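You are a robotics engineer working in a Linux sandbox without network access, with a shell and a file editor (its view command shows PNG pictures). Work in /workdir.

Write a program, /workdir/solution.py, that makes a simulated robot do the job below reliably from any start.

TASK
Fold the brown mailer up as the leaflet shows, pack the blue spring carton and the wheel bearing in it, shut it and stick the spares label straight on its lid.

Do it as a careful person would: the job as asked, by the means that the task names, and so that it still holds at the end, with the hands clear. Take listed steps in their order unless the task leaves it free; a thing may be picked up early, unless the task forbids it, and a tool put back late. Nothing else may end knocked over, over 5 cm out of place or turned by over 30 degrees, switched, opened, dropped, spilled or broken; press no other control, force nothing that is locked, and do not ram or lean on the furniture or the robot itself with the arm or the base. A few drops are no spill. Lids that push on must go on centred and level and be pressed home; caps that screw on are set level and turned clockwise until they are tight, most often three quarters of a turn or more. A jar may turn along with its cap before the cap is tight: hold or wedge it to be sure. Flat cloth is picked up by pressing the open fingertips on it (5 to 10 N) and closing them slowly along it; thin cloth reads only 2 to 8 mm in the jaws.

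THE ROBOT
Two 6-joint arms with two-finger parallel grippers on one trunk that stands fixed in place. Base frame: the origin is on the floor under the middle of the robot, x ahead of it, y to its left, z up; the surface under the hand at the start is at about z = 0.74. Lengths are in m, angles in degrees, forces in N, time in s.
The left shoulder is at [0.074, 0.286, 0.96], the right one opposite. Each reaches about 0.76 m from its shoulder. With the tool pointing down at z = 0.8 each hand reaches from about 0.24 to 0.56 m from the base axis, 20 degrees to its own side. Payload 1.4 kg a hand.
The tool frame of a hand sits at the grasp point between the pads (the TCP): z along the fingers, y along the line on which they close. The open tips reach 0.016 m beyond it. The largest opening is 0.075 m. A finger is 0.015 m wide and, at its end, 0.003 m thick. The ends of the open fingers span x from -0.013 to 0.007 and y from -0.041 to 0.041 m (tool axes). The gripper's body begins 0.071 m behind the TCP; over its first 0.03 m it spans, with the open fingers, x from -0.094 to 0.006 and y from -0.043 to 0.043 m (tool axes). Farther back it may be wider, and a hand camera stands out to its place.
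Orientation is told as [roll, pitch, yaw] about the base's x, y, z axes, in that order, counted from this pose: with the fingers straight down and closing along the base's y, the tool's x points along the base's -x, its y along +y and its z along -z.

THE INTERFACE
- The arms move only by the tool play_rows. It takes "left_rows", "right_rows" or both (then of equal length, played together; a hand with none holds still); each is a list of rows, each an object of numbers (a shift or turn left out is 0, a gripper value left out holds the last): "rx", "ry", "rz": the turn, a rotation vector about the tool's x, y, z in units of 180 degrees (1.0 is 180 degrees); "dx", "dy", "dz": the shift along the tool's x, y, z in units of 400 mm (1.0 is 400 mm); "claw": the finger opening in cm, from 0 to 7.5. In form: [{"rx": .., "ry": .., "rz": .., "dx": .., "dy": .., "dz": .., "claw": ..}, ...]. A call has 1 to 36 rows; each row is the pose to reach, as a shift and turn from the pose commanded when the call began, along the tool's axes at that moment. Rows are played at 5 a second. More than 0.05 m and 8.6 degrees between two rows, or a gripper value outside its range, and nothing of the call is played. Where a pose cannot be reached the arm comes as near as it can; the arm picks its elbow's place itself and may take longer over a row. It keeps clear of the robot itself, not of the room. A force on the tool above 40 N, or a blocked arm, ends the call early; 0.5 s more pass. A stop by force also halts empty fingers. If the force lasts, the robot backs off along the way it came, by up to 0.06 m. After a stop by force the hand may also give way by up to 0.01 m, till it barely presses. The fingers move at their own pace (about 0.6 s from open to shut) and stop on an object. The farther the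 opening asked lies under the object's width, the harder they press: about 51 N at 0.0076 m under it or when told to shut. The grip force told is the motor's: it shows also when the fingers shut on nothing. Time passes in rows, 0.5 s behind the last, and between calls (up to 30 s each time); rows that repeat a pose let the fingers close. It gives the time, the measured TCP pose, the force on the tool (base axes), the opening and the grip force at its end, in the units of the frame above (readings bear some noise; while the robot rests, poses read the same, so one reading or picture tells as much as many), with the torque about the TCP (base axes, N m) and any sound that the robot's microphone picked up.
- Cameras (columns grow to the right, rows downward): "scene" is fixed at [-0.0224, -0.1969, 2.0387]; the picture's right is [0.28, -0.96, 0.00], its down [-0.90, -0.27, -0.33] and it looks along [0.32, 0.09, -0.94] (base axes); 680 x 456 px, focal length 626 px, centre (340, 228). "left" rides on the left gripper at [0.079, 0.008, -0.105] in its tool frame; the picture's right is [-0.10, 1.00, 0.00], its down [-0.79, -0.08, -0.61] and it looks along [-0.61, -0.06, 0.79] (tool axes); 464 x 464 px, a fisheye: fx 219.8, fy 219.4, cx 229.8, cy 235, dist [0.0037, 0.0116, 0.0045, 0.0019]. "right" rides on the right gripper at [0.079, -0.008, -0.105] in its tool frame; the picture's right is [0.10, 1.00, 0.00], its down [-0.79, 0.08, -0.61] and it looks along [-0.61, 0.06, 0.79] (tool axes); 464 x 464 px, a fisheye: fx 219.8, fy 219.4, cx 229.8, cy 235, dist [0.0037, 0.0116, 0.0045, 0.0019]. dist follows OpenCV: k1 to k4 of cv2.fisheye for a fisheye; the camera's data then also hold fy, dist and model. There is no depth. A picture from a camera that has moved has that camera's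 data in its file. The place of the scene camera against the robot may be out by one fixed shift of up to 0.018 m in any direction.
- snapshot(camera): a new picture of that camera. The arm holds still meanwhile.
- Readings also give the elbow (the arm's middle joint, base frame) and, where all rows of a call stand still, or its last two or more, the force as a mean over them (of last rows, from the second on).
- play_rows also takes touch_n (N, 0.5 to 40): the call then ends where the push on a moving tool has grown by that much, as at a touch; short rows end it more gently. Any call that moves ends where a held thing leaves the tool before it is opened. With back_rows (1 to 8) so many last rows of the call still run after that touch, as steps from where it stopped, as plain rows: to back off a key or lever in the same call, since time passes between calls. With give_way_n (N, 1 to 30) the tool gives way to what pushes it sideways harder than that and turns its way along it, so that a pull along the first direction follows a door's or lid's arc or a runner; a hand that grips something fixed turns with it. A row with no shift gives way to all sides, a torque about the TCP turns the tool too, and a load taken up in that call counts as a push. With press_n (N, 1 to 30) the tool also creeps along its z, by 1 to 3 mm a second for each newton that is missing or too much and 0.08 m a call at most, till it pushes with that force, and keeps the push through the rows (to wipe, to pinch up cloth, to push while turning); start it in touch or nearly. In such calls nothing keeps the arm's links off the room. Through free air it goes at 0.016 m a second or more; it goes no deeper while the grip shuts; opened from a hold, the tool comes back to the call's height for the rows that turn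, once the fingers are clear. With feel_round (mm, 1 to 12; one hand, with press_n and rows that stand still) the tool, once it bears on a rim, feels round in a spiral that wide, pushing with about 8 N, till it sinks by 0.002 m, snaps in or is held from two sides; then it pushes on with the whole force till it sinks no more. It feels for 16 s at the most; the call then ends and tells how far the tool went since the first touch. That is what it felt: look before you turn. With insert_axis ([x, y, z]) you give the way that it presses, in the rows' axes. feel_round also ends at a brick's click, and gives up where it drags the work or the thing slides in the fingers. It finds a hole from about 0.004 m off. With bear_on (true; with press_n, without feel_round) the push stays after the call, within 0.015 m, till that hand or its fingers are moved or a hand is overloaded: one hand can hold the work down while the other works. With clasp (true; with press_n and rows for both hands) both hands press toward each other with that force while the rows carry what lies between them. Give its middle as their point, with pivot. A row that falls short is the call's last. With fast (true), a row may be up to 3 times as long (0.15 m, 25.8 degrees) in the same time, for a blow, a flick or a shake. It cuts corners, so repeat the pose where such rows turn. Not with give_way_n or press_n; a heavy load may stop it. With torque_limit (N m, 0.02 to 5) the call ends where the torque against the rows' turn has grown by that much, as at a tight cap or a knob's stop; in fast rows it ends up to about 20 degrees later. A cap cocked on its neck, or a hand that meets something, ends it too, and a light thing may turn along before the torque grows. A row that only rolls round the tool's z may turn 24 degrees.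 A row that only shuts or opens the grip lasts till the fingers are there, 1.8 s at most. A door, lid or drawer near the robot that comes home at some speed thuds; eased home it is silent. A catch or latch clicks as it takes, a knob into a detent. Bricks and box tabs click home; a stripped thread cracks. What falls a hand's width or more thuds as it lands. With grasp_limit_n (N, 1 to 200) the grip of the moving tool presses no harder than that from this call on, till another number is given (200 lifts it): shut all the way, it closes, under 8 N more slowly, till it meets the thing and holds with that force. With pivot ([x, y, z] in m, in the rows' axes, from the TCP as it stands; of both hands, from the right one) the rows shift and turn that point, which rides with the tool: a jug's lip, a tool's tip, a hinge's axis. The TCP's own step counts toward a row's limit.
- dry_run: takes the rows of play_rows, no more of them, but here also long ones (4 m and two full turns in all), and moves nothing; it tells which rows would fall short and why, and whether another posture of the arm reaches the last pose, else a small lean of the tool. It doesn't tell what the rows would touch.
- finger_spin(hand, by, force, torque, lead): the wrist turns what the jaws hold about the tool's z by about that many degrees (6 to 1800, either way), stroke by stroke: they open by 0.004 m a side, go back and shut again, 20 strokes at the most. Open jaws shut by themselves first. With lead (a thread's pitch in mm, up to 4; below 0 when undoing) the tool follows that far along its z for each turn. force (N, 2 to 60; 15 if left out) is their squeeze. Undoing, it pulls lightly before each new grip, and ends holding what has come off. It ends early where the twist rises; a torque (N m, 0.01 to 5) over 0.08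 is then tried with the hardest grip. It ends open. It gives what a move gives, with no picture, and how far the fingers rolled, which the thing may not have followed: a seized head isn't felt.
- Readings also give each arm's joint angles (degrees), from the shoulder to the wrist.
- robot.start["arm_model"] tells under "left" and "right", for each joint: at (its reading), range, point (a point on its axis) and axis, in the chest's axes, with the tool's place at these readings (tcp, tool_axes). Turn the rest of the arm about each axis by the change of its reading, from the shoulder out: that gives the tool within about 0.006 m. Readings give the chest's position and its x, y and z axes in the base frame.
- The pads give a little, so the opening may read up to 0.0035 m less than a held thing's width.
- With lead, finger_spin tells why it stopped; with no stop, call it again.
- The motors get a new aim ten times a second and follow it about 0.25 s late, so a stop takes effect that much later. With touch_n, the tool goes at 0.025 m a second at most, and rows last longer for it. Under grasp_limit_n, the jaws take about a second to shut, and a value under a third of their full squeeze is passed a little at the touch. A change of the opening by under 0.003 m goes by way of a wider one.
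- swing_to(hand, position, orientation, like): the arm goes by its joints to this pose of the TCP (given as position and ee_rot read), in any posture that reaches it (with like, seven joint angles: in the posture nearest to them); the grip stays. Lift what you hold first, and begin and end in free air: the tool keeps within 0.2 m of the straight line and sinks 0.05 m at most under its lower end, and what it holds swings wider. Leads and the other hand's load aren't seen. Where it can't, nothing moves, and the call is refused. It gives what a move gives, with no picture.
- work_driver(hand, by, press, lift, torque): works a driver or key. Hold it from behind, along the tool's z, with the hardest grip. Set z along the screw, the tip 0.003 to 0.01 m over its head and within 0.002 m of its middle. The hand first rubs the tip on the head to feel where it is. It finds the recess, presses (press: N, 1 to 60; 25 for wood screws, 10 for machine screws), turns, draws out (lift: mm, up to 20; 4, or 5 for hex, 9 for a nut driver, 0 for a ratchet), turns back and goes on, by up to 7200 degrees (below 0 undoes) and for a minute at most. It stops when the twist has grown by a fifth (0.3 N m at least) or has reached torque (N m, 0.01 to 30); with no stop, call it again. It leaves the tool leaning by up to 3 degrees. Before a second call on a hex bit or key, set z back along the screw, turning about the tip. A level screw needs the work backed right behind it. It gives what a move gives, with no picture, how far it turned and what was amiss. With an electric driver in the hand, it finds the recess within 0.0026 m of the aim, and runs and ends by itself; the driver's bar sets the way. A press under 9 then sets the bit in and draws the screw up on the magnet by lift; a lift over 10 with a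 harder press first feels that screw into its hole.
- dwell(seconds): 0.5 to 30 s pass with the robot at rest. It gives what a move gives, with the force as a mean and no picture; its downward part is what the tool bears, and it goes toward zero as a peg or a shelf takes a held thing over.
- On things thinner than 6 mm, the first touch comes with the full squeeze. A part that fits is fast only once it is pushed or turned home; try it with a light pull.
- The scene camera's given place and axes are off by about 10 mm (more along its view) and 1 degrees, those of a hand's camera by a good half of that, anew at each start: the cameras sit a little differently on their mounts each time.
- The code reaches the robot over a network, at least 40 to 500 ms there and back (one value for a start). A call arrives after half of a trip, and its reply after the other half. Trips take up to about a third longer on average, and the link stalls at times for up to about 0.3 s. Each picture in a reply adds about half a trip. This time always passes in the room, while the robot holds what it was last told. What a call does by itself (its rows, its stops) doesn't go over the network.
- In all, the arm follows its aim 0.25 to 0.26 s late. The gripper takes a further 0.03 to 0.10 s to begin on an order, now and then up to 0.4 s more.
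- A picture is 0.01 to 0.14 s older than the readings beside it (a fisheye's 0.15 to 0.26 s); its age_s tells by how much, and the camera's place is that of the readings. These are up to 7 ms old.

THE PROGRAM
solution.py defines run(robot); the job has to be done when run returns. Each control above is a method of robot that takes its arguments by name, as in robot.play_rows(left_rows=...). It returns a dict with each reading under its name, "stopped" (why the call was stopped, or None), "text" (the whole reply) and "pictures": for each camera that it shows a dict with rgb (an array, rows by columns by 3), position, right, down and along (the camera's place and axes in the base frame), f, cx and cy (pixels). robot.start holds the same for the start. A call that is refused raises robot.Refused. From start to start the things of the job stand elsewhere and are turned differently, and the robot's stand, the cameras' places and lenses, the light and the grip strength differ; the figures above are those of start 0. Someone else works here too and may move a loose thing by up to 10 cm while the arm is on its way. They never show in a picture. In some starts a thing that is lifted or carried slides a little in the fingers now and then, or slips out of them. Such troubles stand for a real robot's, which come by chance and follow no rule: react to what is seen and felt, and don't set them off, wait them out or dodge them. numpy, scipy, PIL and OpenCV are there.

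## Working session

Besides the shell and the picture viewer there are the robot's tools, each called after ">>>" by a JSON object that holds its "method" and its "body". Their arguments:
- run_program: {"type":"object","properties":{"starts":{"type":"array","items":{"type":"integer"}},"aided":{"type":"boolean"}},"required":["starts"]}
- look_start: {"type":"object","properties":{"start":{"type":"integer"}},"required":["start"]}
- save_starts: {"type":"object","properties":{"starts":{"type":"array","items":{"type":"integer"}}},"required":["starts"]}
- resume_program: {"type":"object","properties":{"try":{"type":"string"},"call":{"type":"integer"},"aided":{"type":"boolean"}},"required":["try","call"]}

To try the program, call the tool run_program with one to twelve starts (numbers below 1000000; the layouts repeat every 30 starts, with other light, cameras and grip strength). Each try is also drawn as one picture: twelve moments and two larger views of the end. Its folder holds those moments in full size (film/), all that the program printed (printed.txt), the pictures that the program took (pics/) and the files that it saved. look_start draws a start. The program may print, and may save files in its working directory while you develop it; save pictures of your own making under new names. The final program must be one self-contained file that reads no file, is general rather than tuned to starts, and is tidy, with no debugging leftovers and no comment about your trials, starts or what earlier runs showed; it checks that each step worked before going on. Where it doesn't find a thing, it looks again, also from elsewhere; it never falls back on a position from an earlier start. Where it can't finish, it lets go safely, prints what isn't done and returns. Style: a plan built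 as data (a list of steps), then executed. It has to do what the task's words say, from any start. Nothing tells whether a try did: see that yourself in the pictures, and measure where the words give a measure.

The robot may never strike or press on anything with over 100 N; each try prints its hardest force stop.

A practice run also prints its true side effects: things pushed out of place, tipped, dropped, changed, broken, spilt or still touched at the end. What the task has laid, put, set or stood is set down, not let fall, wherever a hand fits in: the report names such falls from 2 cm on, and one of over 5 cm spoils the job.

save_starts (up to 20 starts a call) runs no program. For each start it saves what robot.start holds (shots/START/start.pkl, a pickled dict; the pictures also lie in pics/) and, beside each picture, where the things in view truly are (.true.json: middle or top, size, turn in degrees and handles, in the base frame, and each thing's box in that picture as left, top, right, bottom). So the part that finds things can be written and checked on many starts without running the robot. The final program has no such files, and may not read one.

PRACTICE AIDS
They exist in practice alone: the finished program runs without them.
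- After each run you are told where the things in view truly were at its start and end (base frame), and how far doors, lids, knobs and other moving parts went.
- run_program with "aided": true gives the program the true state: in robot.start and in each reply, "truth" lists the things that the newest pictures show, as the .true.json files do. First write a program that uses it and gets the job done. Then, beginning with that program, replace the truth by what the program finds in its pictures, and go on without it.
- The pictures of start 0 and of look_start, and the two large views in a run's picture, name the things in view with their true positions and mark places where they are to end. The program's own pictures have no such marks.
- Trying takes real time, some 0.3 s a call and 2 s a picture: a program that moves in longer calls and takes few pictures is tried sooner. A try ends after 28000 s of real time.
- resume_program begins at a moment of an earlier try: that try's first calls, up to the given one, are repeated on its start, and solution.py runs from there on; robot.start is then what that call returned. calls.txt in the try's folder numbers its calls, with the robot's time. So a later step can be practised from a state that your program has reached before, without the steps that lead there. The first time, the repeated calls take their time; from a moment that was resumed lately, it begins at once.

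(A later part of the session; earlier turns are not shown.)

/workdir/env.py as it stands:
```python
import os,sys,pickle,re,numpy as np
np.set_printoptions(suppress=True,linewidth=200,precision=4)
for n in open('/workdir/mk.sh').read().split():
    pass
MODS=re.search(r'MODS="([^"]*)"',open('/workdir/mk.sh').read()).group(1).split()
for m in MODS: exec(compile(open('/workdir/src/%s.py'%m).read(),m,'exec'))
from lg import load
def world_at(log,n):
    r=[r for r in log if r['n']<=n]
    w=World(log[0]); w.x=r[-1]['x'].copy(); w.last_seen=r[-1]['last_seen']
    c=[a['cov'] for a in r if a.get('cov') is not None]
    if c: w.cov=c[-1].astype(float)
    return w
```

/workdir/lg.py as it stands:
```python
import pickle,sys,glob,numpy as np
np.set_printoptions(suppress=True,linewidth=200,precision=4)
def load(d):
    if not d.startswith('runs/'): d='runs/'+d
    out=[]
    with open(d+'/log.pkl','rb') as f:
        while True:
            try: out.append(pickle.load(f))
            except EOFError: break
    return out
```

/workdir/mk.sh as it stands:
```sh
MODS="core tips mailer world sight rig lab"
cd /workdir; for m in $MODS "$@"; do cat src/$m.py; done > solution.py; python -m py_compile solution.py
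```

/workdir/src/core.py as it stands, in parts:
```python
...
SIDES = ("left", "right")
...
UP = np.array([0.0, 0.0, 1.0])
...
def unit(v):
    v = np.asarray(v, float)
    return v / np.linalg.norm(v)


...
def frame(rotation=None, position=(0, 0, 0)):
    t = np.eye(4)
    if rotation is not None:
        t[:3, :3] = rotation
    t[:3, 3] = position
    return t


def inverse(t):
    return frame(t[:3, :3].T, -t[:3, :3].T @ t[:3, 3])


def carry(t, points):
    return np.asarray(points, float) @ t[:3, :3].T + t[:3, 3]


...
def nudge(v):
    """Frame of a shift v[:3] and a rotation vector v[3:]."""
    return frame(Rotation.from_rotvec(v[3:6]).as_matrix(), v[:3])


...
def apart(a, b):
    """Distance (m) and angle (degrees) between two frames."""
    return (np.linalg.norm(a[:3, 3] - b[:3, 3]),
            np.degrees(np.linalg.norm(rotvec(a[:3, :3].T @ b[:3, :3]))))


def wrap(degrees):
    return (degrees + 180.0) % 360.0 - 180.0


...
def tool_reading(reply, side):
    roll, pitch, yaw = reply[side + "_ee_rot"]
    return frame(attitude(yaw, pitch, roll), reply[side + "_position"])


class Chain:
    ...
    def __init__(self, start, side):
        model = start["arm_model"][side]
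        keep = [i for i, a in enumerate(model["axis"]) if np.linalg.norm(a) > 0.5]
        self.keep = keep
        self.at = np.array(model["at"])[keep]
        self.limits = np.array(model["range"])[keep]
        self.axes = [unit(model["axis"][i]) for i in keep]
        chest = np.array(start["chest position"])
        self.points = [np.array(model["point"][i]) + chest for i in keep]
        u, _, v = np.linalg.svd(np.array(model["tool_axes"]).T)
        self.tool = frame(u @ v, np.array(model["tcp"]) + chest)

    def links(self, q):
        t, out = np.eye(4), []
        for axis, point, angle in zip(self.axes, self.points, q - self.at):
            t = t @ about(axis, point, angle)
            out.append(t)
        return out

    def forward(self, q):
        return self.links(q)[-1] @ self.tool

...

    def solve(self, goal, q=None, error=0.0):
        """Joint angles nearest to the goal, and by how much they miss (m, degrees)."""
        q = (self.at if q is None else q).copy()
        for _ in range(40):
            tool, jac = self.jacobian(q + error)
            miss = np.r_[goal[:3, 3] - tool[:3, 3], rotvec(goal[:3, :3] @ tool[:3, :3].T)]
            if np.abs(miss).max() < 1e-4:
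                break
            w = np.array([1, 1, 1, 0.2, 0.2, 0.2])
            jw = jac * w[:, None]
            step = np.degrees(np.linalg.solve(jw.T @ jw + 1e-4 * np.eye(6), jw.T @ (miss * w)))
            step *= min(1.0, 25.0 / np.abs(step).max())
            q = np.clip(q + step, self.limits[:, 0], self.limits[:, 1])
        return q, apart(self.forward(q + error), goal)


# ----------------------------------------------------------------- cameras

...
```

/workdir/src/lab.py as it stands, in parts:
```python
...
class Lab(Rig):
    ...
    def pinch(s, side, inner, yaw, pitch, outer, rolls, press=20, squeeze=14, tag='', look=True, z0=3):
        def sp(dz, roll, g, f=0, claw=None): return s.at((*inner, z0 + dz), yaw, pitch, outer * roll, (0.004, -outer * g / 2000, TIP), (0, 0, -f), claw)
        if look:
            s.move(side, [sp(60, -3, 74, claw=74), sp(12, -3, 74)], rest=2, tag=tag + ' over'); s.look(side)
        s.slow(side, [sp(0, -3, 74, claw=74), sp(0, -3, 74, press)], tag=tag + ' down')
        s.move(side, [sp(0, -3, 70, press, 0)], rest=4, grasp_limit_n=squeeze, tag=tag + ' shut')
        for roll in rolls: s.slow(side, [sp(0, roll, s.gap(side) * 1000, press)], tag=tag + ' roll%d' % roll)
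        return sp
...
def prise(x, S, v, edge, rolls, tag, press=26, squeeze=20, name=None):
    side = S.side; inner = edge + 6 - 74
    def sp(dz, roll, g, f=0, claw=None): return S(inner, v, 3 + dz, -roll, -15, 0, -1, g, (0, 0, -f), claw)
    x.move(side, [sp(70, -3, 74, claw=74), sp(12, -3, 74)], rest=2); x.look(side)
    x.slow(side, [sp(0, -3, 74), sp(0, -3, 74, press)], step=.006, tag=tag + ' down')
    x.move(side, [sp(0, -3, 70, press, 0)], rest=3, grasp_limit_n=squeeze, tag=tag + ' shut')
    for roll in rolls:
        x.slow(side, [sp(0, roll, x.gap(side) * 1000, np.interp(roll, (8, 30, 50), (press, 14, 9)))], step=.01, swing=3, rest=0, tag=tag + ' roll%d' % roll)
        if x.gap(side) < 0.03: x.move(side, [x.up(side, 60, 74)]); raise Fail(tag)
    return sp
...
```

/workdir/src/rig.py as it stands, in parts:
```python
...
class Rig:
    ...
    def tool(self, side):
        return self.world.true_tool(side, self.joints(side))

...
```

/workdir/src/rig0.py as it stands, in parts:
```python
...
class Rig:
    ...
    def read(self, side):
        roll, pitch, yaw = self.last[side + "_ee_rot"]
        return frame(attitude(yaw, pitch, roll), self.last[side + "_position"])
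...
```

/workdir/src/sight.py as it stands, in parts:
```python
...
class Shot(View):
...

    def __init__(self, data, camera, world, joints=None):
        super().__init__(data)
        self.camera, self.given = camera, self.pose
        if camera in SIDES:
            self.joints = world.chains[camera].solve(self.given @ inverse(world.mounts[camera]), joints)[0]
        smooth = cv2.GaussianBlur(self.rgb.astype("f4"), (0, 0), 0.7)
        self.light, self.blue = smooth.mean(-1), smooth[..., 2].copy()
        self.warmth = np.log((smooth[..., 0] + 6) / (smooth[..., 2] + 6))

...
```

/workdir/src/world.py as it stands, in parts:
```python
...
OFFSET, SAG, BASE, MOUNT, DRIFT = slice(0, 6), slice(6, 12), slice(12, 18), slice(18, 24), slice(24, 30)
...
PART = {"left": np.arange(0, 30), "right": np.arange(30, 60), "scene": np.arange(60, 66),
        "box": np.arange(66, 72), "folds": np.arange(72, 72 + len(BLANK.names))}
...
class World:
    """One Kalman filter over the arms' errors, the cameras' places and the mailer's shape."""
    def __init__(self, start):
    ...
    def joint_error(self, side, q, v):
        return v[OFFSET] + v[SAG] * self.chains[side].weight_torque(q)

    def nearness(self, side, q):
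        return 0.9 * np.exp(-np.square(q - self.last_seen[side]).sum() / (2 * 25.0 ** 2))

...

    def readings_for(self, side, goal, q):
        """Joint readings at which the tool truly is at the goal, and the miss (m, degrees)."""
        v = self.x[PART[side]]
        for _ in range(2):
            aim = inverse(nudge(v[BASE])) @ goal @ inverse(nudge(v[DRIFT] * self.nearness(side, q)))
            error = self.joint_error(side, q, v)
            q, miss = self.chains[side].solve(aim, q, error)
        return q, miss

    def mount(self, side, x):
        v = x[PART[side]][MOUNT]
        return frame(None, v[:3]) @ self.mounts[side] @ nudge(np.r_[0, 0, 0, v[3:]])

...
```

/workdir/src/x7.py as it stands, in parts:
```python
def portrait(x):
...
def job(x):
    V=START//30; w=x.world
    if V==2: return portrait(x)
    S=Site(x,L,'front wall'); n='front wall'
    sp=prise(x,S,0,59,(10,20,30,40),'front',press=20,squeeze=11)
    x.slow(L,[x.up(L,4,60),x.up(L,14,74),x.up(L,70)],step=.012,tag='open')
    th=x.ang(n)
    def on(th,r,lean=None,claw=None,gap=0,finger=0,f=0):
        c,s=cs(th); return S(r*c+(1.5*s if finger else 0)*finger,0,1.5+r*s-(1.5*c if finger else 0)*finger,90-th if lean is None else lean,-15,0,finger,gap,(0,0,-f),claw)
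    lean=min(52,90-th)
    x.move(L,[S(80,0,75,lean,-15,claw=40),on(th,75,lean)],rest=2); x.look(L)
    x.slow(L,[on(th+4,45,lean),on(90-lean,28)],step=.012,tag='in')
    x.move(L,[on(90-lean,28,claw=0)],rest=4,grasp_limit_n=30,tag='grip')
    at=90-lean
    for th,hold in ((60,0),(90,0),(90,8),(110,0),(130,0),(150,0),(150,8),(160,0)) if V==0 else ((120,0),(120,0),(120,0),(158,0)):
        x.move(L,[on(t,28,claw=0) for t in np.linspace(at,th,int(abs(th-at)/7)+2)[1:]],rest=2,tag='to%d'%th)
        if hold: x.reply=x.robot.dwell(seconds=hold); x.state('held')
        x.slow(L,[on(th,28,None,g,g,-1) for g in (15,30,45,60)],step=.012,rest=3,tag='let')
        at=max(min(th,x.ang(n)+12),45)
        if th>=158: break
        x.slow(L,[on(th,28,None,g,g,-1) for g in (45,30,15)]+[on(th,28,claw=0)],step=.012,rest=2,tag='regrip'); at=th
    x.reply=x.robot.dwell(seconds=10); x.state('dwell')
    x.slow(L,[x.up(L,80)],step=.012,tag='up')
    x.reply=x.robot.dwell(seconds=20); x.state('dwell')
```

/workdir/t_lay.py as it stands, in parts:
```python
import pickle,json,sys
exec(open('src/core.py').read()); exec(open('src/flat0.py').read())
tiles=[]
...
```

View /workdir/v/a.png

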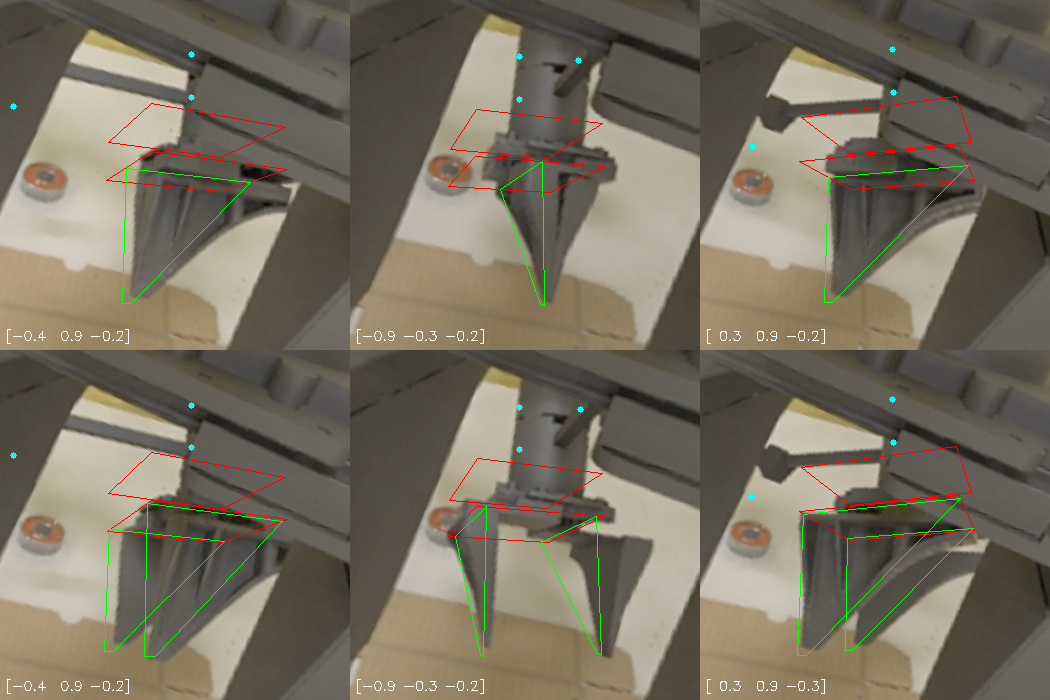

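```bash
cd /workdir
python - <<'E'
s=open('/workdir/src/x7.py').read()
s=s[s.index('def job'):].replace("    if V==2: return portrait(x)\n","")
s=s.replace("prise(x,S,0,59,(10,20,30,40),'front',press=20,squeeze=11)","prise(x,S,-35,59,(12,25,40),'front',press=22,squeeze=15+3*V)")
s=s.replace("*finger,0,1.5","*finger,-25,1.5").replace("S(80,0,75","S(80,-25,75")
open('/workdir/src/x7.py','w').write(s)
s=open('/workdir/src/lab.py').read()
s=s.replace("rest=3, grasp_limit_n=squeeze","rest=4, grasp_limit_n=squeeze").replace("(press, 14, 9)))], step=.01, swing=3","(press, 18, 14)))], step=.012, swing=5")
open('/workdir/src/lab.py','w').write(s)
E
sh mk.sh x7
```

```text
(no output)
```

>>> {"method": "run_program", "body": {"starts": [3,33], "aided": true}}

```text
start 3: the program ran to its end; ended at 110 s after 41 calls; force stops 0; side effects: sp box front is still touched; picture: runs/011_start3/film.png
truly, at the start (base frame, m): brown mailer middle [0.396, 0.046, 0.741], turned 172.0 degrees; blue spring carton middle [0.258, 0.419, 0.749], turned -56.0 degrees; brown mailer inside top [0.396, 0.042, 0.743], turned 172.0 degrees; wheel bearing middle [0.378, 0.259, 0.748], turned 40.0 degrees; spares label middle [0.47, -0.313, 0.815], turned -59.0 degrees; brown mailer lid middle [0.372, -0.123, 0.741], turned to -0.0 degrees (shut 90.0, open 0.0); brown mailer right lid wing middle [0.269, -0.109, 0.741], turned to 0.0 degrees (shut 90.0, open 0.0); brown mailer back wall middle [0.384, -0.04, 0.741], turned to -0.0 degrees (shut 90.0, open 0.0); brown mailer right back ear middle [0.27, -0.021, 0.741], turned to 0.0 degrees (shut 90.0, open 0.0); brown mailer tuck flap middle [0.36, -0.203, 0.741], turned to -0.0 degrees (shut 90.0, open 0.0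); brown mailer right front ear middle [0.295, 0.146, 0.741], turned to -0.0 degrees (shut 90.0, open 0.0); brown mailer left lid wing middle [0.474, -0.139, 0.741], turned to 0.0 degrees (shut 90.0, open 0.0); brown mailer right outer wall middle [0.275, 0.063, 0.741], turned to -0.0 degrees (shut 90.0, open 0.0); brown mailer front wall middle [0.409, 0.13, 0.741], turned to 0.0 degrees (shut 90.0, open 0.0); brown mailer left back ear middle [0.498, -0.055, 0.741], turned to 0.0 degrees (shut 90.0, open 0.0); brown mailer right wall top middle [0.242, 0.068, 0.741], turned to -0.0 degrees (shut 90.0, open 0.0)
truly, at the end (base frame, m): brown mailer middle [0.317, -0.147, 0.743], turned 176.0 degrees; blue spring carton middle [0.258, 0.419, 0.749], turned -56.0 degrees; brown mailer inside top [0.316, -0.151, 0.744], turned 176.0 degrees; wheel bearing middle [0.399, 0.138, 0.748], turned 39.0 degrees; spares label middle [0.47, -0.314, 0.815], turned -59.0 degrees; brown mailer front wall middle [0.322, -0.07, 0.765], turned to 44.8 degrees (shut 90.0, open 0.0); brown mailer left front ear middle [0.436, -0.079, 0.764], turned to 0.0 degrees (shut 90.0, open 0.0); brown mailer right front ear middle [0.207, -0.063, 0.764], turned to 0.0 degrees (shut 90.0, open 0.0); brown mailer left outer wall middle [0.439, -0.155, 0.743], turned to -0.0 degrees (shut 90.0, open 0.0); brown mailer left wall top middle [0.472, -0.157, 0.743], turned to -0.0 degrees (shut 90.0, open 0.0); brown mailer right outer wall middle [0.194, -0.138, 0.743], turned to 0.1 degrees (shut 90.0, open 0.0); brown mailer back wall middle [0.311, -0.233, 0.742], turned to 1.0 degrees (shut 90.0, open 0.0); brown mailer left inner wall middle [0.504, -0.159, 0.743], turned to 0.0 degrees (shut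 90.0, open 0.0); brown mailer left back ear middle [0.425, -0.239, 0.742], turned to 0.4 degrees (shut 90.0, open 0.0); brown mailer right wall top middle [0.161, -0.136, 0.743], turned to -0.2 degrees (shut 90.0, open 0.0); brown mailer right back ear middle [0.196, -0.223, 0.742], turned to 0.6 degrees (shut 90.0, open 0.0)
truly, parts that move: brown mailer lid turns from 90 (shut) to 0 (open) degrees: -0 at the start, -0 to 0.5 on the way, 0.5 at the end; brown mailer right lid wing turns from 90 (shut) to 0 (open) degrees: 0 at the start, 0 to 0 on the way, 0 at the end; brown mailer back wall turns from 90 (shut) to 0 (open) degrees: -0 at the start, -0.1 to 1.1 on the way, 1 at the end; brown mailer right back ear turns from 90 (shut) to 0 (open) degrees: 0 at the start, 0 to 0.7 on the way, 0.6 at the end; brown mailer tuck flap turns from 90 (shut) to 0 (open) degrees: -0 at the start, -0 to -0 on the way, -0 at the end; brown mailer right front ear turns from 90 (shut) to 0 (open) degrees: -0 at the start, -0 to -0 on the way, 0 at the end; brown mailer left lid wing turns from 90 (shut) to 0 (open) degrees: 0 at the start, 0 to 0 on the way, 0 at the end; brown mailer right outer wall turns from 90 (shut) to 0 (open) degrees: -0 at the start, -0 to 0.7 on the way, 0.1 at the end

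start 33: the program ran to its end; ended at 74 s after 27 calls; force stops 1, the hardest at 40 N; side effects: sp box front is still touched; picture: runs/011_start33/film.png
truly, at the start (base frame, m): brown mailer middle [0.396, 0.046, 0.741], turned 172.0 degrees; blue spring carton middle [0.258, 0.419, 0.749], turned -56.0 degrees; brown mailer inside top [0.396, 0.042, 0.743], turned 172.0 degrees; wheel bearing middle [0.378, 0.259, 0.748], turned 40.0 degrees; spares label middle [0.47, -0.313, 0.815], turned -59.0 degrees; brown mailer right lid wing middle [0.269, -0.109, 0.741], turned to 0.0 degrees (shut 90.0, open 0.0); brown mailer right back ear middle [0.27, -0.021, 0.741], turned to 0.0 degrees (shut 90.0, open 0.0); brown mailer right front ear middle [0.295, 0.146, 0.741], turned to -0.0 degrees (shut 90.0, open 0.0); brown mailer front wall middle [0.409, 0.13, 0.741], turned to 0.0 degrees (shut 90.0, open 0.0); brown mailer lid middle [0.372, -0.123, 0.741], turned to -0.0 degrees (shut 90.0, open 0.0); brown mailer back wall middle [0.384, -0.04, 0.741], turned to -0.0 degrees (shut 90.0, open 0.0); brown mailer right outer wall middle [0.275, 0.063, 0.741], turned to -0.0 degrees (shut 90.0, open 0.0); brown mailer right wall top middle [0.242, 0.068, 0.741], turned to -0.0 degrees (shut 90.0, open 0.0); brown mailer tuck flap middle [0.36, -0.203, 0.741], turned to -0.0 degrees (shut 90.0, open 0.0); brown mailer right inner wall middle [0.21, 0.073, 0.741], turned to 0.0 degrees (shut 90.0, open 0.0); brown mailer left front ear middle [0.522, 0.113, 0.741], turned to -0.0 degrees (shut 90.0, open 0.0)
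truly, at the end (base frame, m): brown mailer middle [0.391, 0.031, 0.742], turned 172.0 degrees; blue spring carton middle [0.258, 0.419, 0.749], turned -56.0 degrees; brown mailer inside top [0.391, 0.027, 0.743], turned 172.0 degrees; wheel bearing middle [0.385, 0.209, 0.748], turned 40.0 degrees; spares label middle [0.47, -0.313, 0.815], turned -59.0 degrees; brown mailer front wall middle [0.402, 0.116, 0.741], turned to 0.0 degrees (shut 90.0, open 0.0); brown mailer right front ear middle [0.288, 0.13, 0.742], turned to 0.2 degrees (shut 90.0, open 0.0); brown mailer right outer wall middle [0.269, 0.047, 0.742], turned to 0.0 degrees (shut 90.0, open 0.0); brown mailer right wall top middle [0.237, 0.051, 0.742], turned to -0.0 degrees (shut 90.0, open 0.0); brown mailer left front ear middle [0.516, 0.1, 0.742], turned to 0.4 degrees (shut 90.0, open 0.0); brown mailer back wall middle [0.38, -0.054, 0.742], turned to -0.0 degrees (shut 90.0, open 0.0); brown mailer right inner wall middle [0.205, 0.056, 0.742], turned to -0.0 degrees (shut 90.0, open 0.0); brown mailer right back ear middle [0.266, -0.038, 0.742], turned to 0.1 degrees (shut 90.0, open 0.0); brown mailer left outer wall middle [0.513, 0.015, 0.742], turned to 0.3 degrees (shut 90.0, open 0.0); brown mailer left wall top middle [0.546, 0.011, 0.742], turned to -0.0 degrees (shut 90.0, open 0.0); brown mailer left back ear middle [0.494, -0.068, 0.742], turned to 0.2 degrees (shut 90.0, open 0.0)
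truly, parts that move: brown mailer right lid wing turns from 90 (shut) to 0 (open) degrees: 0 at the start, 0 to 0 on the way, 0 at the end; brown mailer right back ear turns from 90 (shut) to 0 (open) degrees: 0 at the start, 0 to 0.1 on the way, 0.1 at the end; brown mailer right front ear turns from 90 (shut) to 0 (open) degrees: -0 at the start, -0 to 0.2 on the way, 0.2 at the end; brown mailer front wall turns from 90 (shut) to 0 (open) degrees: 0 at the start, 0 to 0.3 on the way, 0 at the end; brown mailer lid turns from 90 (shut) to 0 (open) degrees: -0 at the start, -0 to -0 on the way, -0 at the end; brown mailer back wall turns from 90 (shut) to 0 (open) degrees: -0 at the start, -0 to -0 on the way, -0 at the end; brown mailer right outer wall turns from 90 (shut) to 0 (open) degrees: -0 at the start, -0 to 0.1 on the way, 0 at the end; brown mailer right wall top turns from 90 (shut) to 0 (open) degrees: -0 at the start, -0 to -0 on the way, -0 at the end
```

```bash
cd /workdir; cat runs/011_start3/notes.txt runs/011_start33/notes.txt
```

```text
2 look l 127 171 [-1 -6 -3]
3 front down L[42 -90 -3]g75/0F[0 1 21] box 396 46 172
4 front shut L[43 -86 -3]g65/11F[0 1 18] box 396 48 171
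5 front roll12 L[41 -81 5]g64/11F[0 0 19] fw=16
6 front roll25 L[42 -80 11]g56/4F[-2 0 13] fw=28
7 !! left hand row 3 (row 3: the arm would meet the other arm; short by 0.008 m and 3.0 degrees
7 front roll40 L[42 -76 15]g55/12F[4 -4 16] fw=38
8 !! left hand row 2 (row 2: the arm would meet the other arm; short by 0.012 m and 0.0 degrees
8 open L[42 -82 21]g73/0F[-1 -1 16] fw=12
10 look l 124 178 [-3 0 6]
11 in L[23 -102 30]g39/0F[2 -6 21] fw=13 box 400 -9 169
12 grip L[11 -69 8]g2/31F[1 -2 9] fw=28 box 383 -23 163
13 to60 L[10 -65 12]g2/32F[0 -2 5] fw=48 box 368 -47 157
14 let L[11 -68 23]g58/0F[4 0 14] fw=23 box 360 -65 156
15 regrip L[12 -75 23]g3/37F[1 -1 6] fw=48 box 347 -102 162
16 !! left hand row 4 (row 4: the arm would meet the other arm; short by 0.005 m and 6.0 degrees
16 to90 L[12 -67 28]g3/29F[1 -6 11] fw=63 box 346 -122 168
17 !! left hand row 2 (row 2: the arm would meet the other arm; short by 0.003 m and 5.0 degrees
17 let L[10 -74 17]g15/4F[1 -4 6] fw=47 box 339 -128 170
18 !! left hand row 2 (row 2: the arm would meet the other arm; short by 0.004 m and 5.0 degrees
18 regrip L[12 -74 14]g45/0F[2 -3 8] fw=30
19 !! left hand row 1 (row 1: the arm would meet the other arm; short by 0.008 m and 6.0 degrees
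19 to90 L[7 -81 11]g28/2F[-2 0 2] fw=32 box 334 -132 172
20 held fw=62 box 335 -130 171
21 !! left hand row 1 (row 1: the arm would meet the other arm; short by 0.004 m and 2.0 degrees
21 let L[7 -73 12]g18/2F[1 -2 2] fw=46 box 332 -132 172
22 !! left hand row 2 (row 2: the arm would meet the other arm; short by 0.004 m and 5.0 degrees
22 regrip L[5 -70 15]g45/0F[1 -1 3] fw=36
23 !! left hand row 1 (row 1: the arm would meet the other arm; short by 0.008 m and 7.0 degrees
23 to110 L[1 -73 17]g13/7F[2 0 4] fw=53 box 329 -135 173
24 !! left hand row 2 (row 2: the arm would meet the other arm; short by 0.005 m and 5.0 degrees
24 let L[-1 -70 15]g14/2F[-2 0 4] box 328 -130 171
25 !! left hand row 2 (row 2: the arm would meet the other arm; short by 0.004 m and 5.0 degrees
25 regrip L[-2 -71 15]g45/0F[1 -1 3] fw=35 box 328 -132 172
25 MISS left 23 7
25 MISS left 23 12
25 MISS left 23 18
26 !! left hand row 1 (row 1: the arm would meet the other arm; short by 0.01 m and 7.0 degrees)
26 to130 L[0 -64 21]g3/51F[1 -2 9] fw=62
26 MISS left 18 17
26 MISS left 20 17
26 MISS left 22 17
26 MISS left 24 16
27 !! left hand row 2 (row 2: the arm would meet the other arm; short by 0.005 m and 5.0 degrees
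27 let L[-3 -72 16]g14/4F[0 1 3] fw=50 box 326 -135 172
27 MISS left 23 17
27 MISS left 21 18
27 MISS left 18 18
27 MISS left 17 18
28 !! left hand row 2 (row 2: the arm would meet the other arm; short by 0.005 m and 5.0 degrees
28 regrip L[-3 -72 15]g45/0F[0 -1 3] fw=35
28 MISS left 21 25
28 MISS left 24 31
28 MISS left 28 37
29 !! left hand row 1 (row 1: the arm would meet the other arm; short by 0.009 m and 7.0 degrees
29 to150 L[-6 -79 14]g22/2F[-2 2 0] fw=42 box 324 -138 174
29 MISS left 29 39
29 MISS left 30 39
29 MISS left 32 40
29 MISS left 35 40
30 !! left hand row 1 (row 1: the arm would meet the other arm; short by 0.004 m and 2.0 degrees
30 !! stopped in the held thing left the tool; the commanded pose is now the measured one
30 let L[-6 -74 19]g15/1F[0 -1 1] fw=50
30 MISS left 32 40
30 MISS left 30 39
30 MISS left 29 39
30 MISS left 28 38
31 !! left hand row 1 (row 1: the arm would meet the other arm; short by 0.003 m and 2.0 degrees
31 regrip L[-5 -75 18]g45/0F[0 1 0] fw=34
31 MISS left 28 38
32 !! left hand row 1 (row 1: the arm would meet the other arm; short by 0.009 m and 6.0 degrees
32 to150 L[-10 -77 22]g14/11F[1 1 7] fw=49 box 320 -143 175
33 held fw=60 low=-2 box 322 -136 173
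33 MISS left 29 40
33 MISS left 30 40
33 MISS left 32 41
33 MISS left 35 41
34 !! left hand row 1 (row 1: the arm would meet the other arm; short by 0.004 m and 2.0 degrees
34 let L[-13 -74 22]g14/4F[-2 1 1] fw=50 low=-0 box 319 -138 174
34 MISS left 34 40
34 MISS left 31 39
34 MISS left 29 39
34 MISS left 28 39
35 !! left hand row 1 (row 1: the arm would meet the other arm; short by 0.003 m and 2.0 degrees
35 regrip L[-12 -75 21]g45/0F[1 -1 0] fw=34
35 MISS left 31 43
35 MISS left 33 48
36 !! left hand row 1 (row 1: the arm would meet the other arm; short by 0.01 m and 7.0 degrees)
36 to160 L[-16 -82 22]g17/16F[-3 0 10] fw=44 box 317 -146 176
36 MISS left 34 50
36 MISS left 35 51
36 MISS left 36 52
36 MISS left 37 52
37 !! left hand row 1 (row 1: the arm would meet the other arm; short by 0.004 m and 2.0 degrees
37 let L[-17 -78 24]g15/3F[1 -1 0]
38 dwell
39 !! left hand row 1 (row 1: the arm would meet the other arm; short by 0.011 m and 0.0 degrees
39 up L[-17 -78 24]g15/2F[0 0 1]
40 dwell
2 look l 132 177 [-3 -5 -2]
3 front down L[40 -90 -2]g75/0F[-1 1 20] box 396 46 172
4 !! stopped in the force on the tool passed its limit at 40 N (the readings are from after the
4 front shut L[33 -81 2]g70/0F[0 0 0]
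5 front roll12 L[38 -85 7]g70/0F[-2 2 20]
6 front roll25 L[37 -78 14]g69/0F[-1 1 18]
7 front roll40 L[38 -71 21]g69/0F[1 1 19]
8 !! left hand row 3 (row 3: the arm would meet the other arm; short by 0.014 m and 1.0 degrees
8 open L[37 -72 20]g61/0F[-2 2 10]
10 look l 178 221 [-3 3 6]
11 in L[23 -76 24]g39/0F[-1 -3 11] box 396 51 172
12 grip L[29 -79 7]g0/0F[-1 -1 3]
13 !! left hand row 12 (row 12: the arm would meet the other arm; short by 0.005 m and 6.0 degre
13 to120 L[37 -49 6]g0/0F[1 -1 0] box 393 46 172
14 !! left hand row 1 (row 1: the arm would meet the other arm; short by 0.007 m and 2.0 degrees
14 let L[37 -54 8]g15/0F[1 -2 2]
15 !! left hand row 1 (row 1: the arm would meet the other arm; short by 0.009 m and 2.0 degrees
15 regrip L[37 -64 15]g44/0F[-1 -1 5]
16 !! left hand row 1 (row 1: the arm would meet the other arm; short by 0.025 m and 2.0 degrees
16 to120 L[37 -53 6]g1/0F[3 -3 2]
17 !! left hand row 1 (row 1: the arm would meet the other arm; short by 0.008 m and 2.0 degrees
17 let L[36 -57 8]g15/0F[0 0 2] box 393 43 172
18 !! left hand row 1 (row 1: the arm would meet the other arm; short by 0.009 m and 1.0 degrees
18 regrip L[35 -68 15]g44/0F[0 -1 5] box 392 39 173
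19 !! left hand row 1 (row 1: the arm would meet the other arm; short by 0.029 m and 3.0 degrees
19 to120 L[37 -62 10]g14/0F[0 -1 -1]
20 !! left hand row 1 (row 1: the arm would meet the other arm; short by 0.007 m and 2.0 degrees
20 let L[37 -62 8]g15/0F[1 -1 2]
21 !! left hand row 1 (row 1: the arm would meet the other arm; short by 0.01 m and 2.0 degrees)
21 regrip L[37 -75 14]g45/0F[0 -2 4] box 391 31 172
21 MISS left 14 4
21 MISS left 63 20
21 MISS left 33 19
22 !! left hand row 1 (row 1: the arm would meet the other arm; short by 0.021 m and 5.0 degrees
22 to158 L[36 -64 7]g3/0F[-2 3 -1]
22 MISS left 99 35
22 MISS left 101 35
22 MISS left 104 36
22 MISS left 52 23
23 !! left hand row 1 (row 1: the arm would meet the other arm; short by 0.011 m and 2.0 degrees
23 let L[37 -70 8]g15/0F[0 -1 4]
24 dwell
25 !! left hand row 1 (row 1: the arm would meet the other arm; short by 0.011 m and 0.0 degrees
25 up L[37 -70 9]g15/0F[-1 0 2]
26 dwell
```

```bash
cd /workdir
python - <<'E'
s=open('src/core.py').read()
a=s.index('    def solve(self, goal'); b=s.index('# ----------------------------------------------------------------- cameras')
s=s[:a]+'''    def angles(self, tool):
        """The six angles that make up a posture, each from a zero of its own (degrees)."""
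        wrist = carry(tool, self.wrist)
        heading = np.arctan2(*(wrist - self.points[0])[1::-1])
        out = np.array([np.cos(heading), np.sin(heading), 0.0])
        across, fingers = np.cross(UP, out), tool[:3, 2]
        dip = np.arctan2(-fingers[2], fingers @ out)
        upper, fore, last = self.lengths
        reach = (wrist - self.points[0]) @ out - self.shoulder[0] - last * np.cos(dip)
        rise = wrist[2] - self.shoulder[1] + last * np.sin(dip)
        bend = np.arccos(np.clip((reach ** 2 + rise ** 2 - upper ** 2 - fore ** 2) / (2 * upper * fore), -1, 1))
        lift = -np.arctan2(rise, reach) - np.arctan2(fore * np.sin(bend), upper + fore * np.cos(bend))
        swivel = np.sin(dip) * out + np.cos(dip) * UP
        roll = np.arctan2(swivel @ tool[:3, 1], -swivel @ tool[:3, 0])
        return np.degrees([heading, lift, bend, dip - lift - bend, np.arcsin(fingers @ across), roll])

    def solve(self, goal):
        """Joint angles for a pose of the tool, whether or not the joints go that far."""
        return self.at + self.senses * wrap(self.angles(goal) - self.zero)

    def slack(self, q):
        """By how many degrees each joint keeps off its nearer end."""
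        return np.minimum(q - self.limits[:, 0], self.limits[:, 1] - q)


'''+s[b:]
s=s.replace('''        self.tool = frame(u @ v, np.array(model["tcp"]) + chest)
''','''        self.tool = frame(u @ v, np.array(model["tcp"]) + chest)
        wrist = self.points[5] + self.axes[5] * ((self.points[4] - self.points[5]) @ self.axes[5])
        self.wrist = carry(inverse(self.tool), wrist)
        out = unit((wrist - self.points[0]) * (1, 1, 0))
        plane = np.array([((p - self.points[0]) @ out, p[2]) for p in (*self.points[1:4], wrist)])
        self.shoulder, self.lengths = plane[0], np.linalg.norm(np.diff(plane, axis=0), axis=1)
        self.zero = self.angles(self.tool)
        self.senses = np.sign(wrap(self.angles(self.forward(self.at + 2.0)) - self.zero))
''')
open('src/core.py','w').write(s)
s=open('src/world.py').read()
a=s.index('    def readings_for'); b=s.index('    def mount(')
s=s[:a]+'''    def readings_for(self, side, goal):
        """Joint readings at which the tool truly is at the goal."""
        chain, v = self.chains[side], self.x[PART[side]]
        goal = inverse(nudge(v[BASE])) @ goal
        q = chain.solve(goal) - v[OFFSET]
        exact = chain.solve(goal @ inverse(nudge(v[DRIFT] * self.nearness(side, q))))
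        return exact - self.joint_error(side, exact - self.joint_error(side, q, v), v)

'''+s[b:]
open('src/world.py','w').write(s)
s=open('src/sight.py').read()
s=s.replace("def __init__(self, data, camera, world, joints=None):","def __init__(self, data, camera, world):").replace("inverse(world.mounts[camera]), joints)[0]","inverse(world.mounts[camera]))")
open('src/sight.py','w').write(s)
E
python - <<'E'
from env import *
import time
log=load('009_start5'); w=World(log[0])
for s in SIDES:
    ch=w.chains[s]; print(ch.senses,ch.lengths,ch.wrist,ch.limits.T.tolist())
    e=[]
    for r in log:
        if s+'_position' in r:
            q=ch.solve(tool_reading(r,s)); e.append([*apart(ch.forward(q),tool_reading(r,s)),np.abs(q-np.array(r[s+'_joint angles'])[ch.keep]).max()])
    print(np.max(e,0))
    e=[]
    for k in range(500):
        q=ch.limits[:,0]+np.random.rand(6)*np.diff(ch.limits)[:,0]; T=ch.forward(q)
        if T[0,3]>0.2 and T[2,3]<1.0 and carry(T,ch.wrist)[0]>.15: e.append([*apart(ch.forward(ch.solve(T)),T),np.abs(ch.solve(T)-q).max()])
    print(len(e),np.percentile(e,[50,90,100],0))
t=time.time(); [ch.solve(T) for _ in range(100)]; print(time.time()-t); t=time.time(); [w.readings_for(s,T) for _ in range(100)]; print(time.time()-t)
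print([ (r['n'],k,r[k]) for r in load('008_start47')+load('008_start7') for k in r if 'reach' in k][:3])
E
```

```text
[-1.  1.  1.  1.  1. -1.] [0.264  0.2523 0.0739] [-0.044   0.     -0.1663] [[-148.0, -88.0, 2.0, -88.0, 2.0, -118.0], [173.0, 118.0, 175.0, 88.0, 178.0, 118.0]]
[0.     0.0046 0.1901]
64 [[  0.       0.0046   0.0134]
 [  0.0001   0.0062   0.0582]
 [  0.0001   0.0076 180.0073]]
[ 1.  1.  1.  1. -1.  1.] [0.264  0.2522 0.0741] [-0.044   0.     -0.1662] [[-148.0, -88.0, 2.0, -88.0, 2.0, -118.0], [173.0, 118.0, 175.0, 88.0, 178.0, 118.0]]
[0.     0.0029 0.1656]
60 [[  0.0001   0.0052   0.0124]
 [  0.0001   0.0069   0.0361]
 [  0.0001   0.0083 180.0079]]
0.004369974136352539
0.0339207649230957
[(54, 'left hand out of reach, approached as far as the arm can', "row 11 (row 11: the arm can't take that pose from this posture; short by 0.015 m and 7.0 degrees)"), (52, 'right hand out of reach, approached as far as the arm can', "row 14 (row 14: the arm would meet the robot's body; short by 0.006 m and 1.0 degrees)"), (74, 'left hand out of reach, approached as far as the arm can', "row 21 (row 21: the arm would meet the robot's body; short by 0.008 m and 2.0 degrees)")]
```

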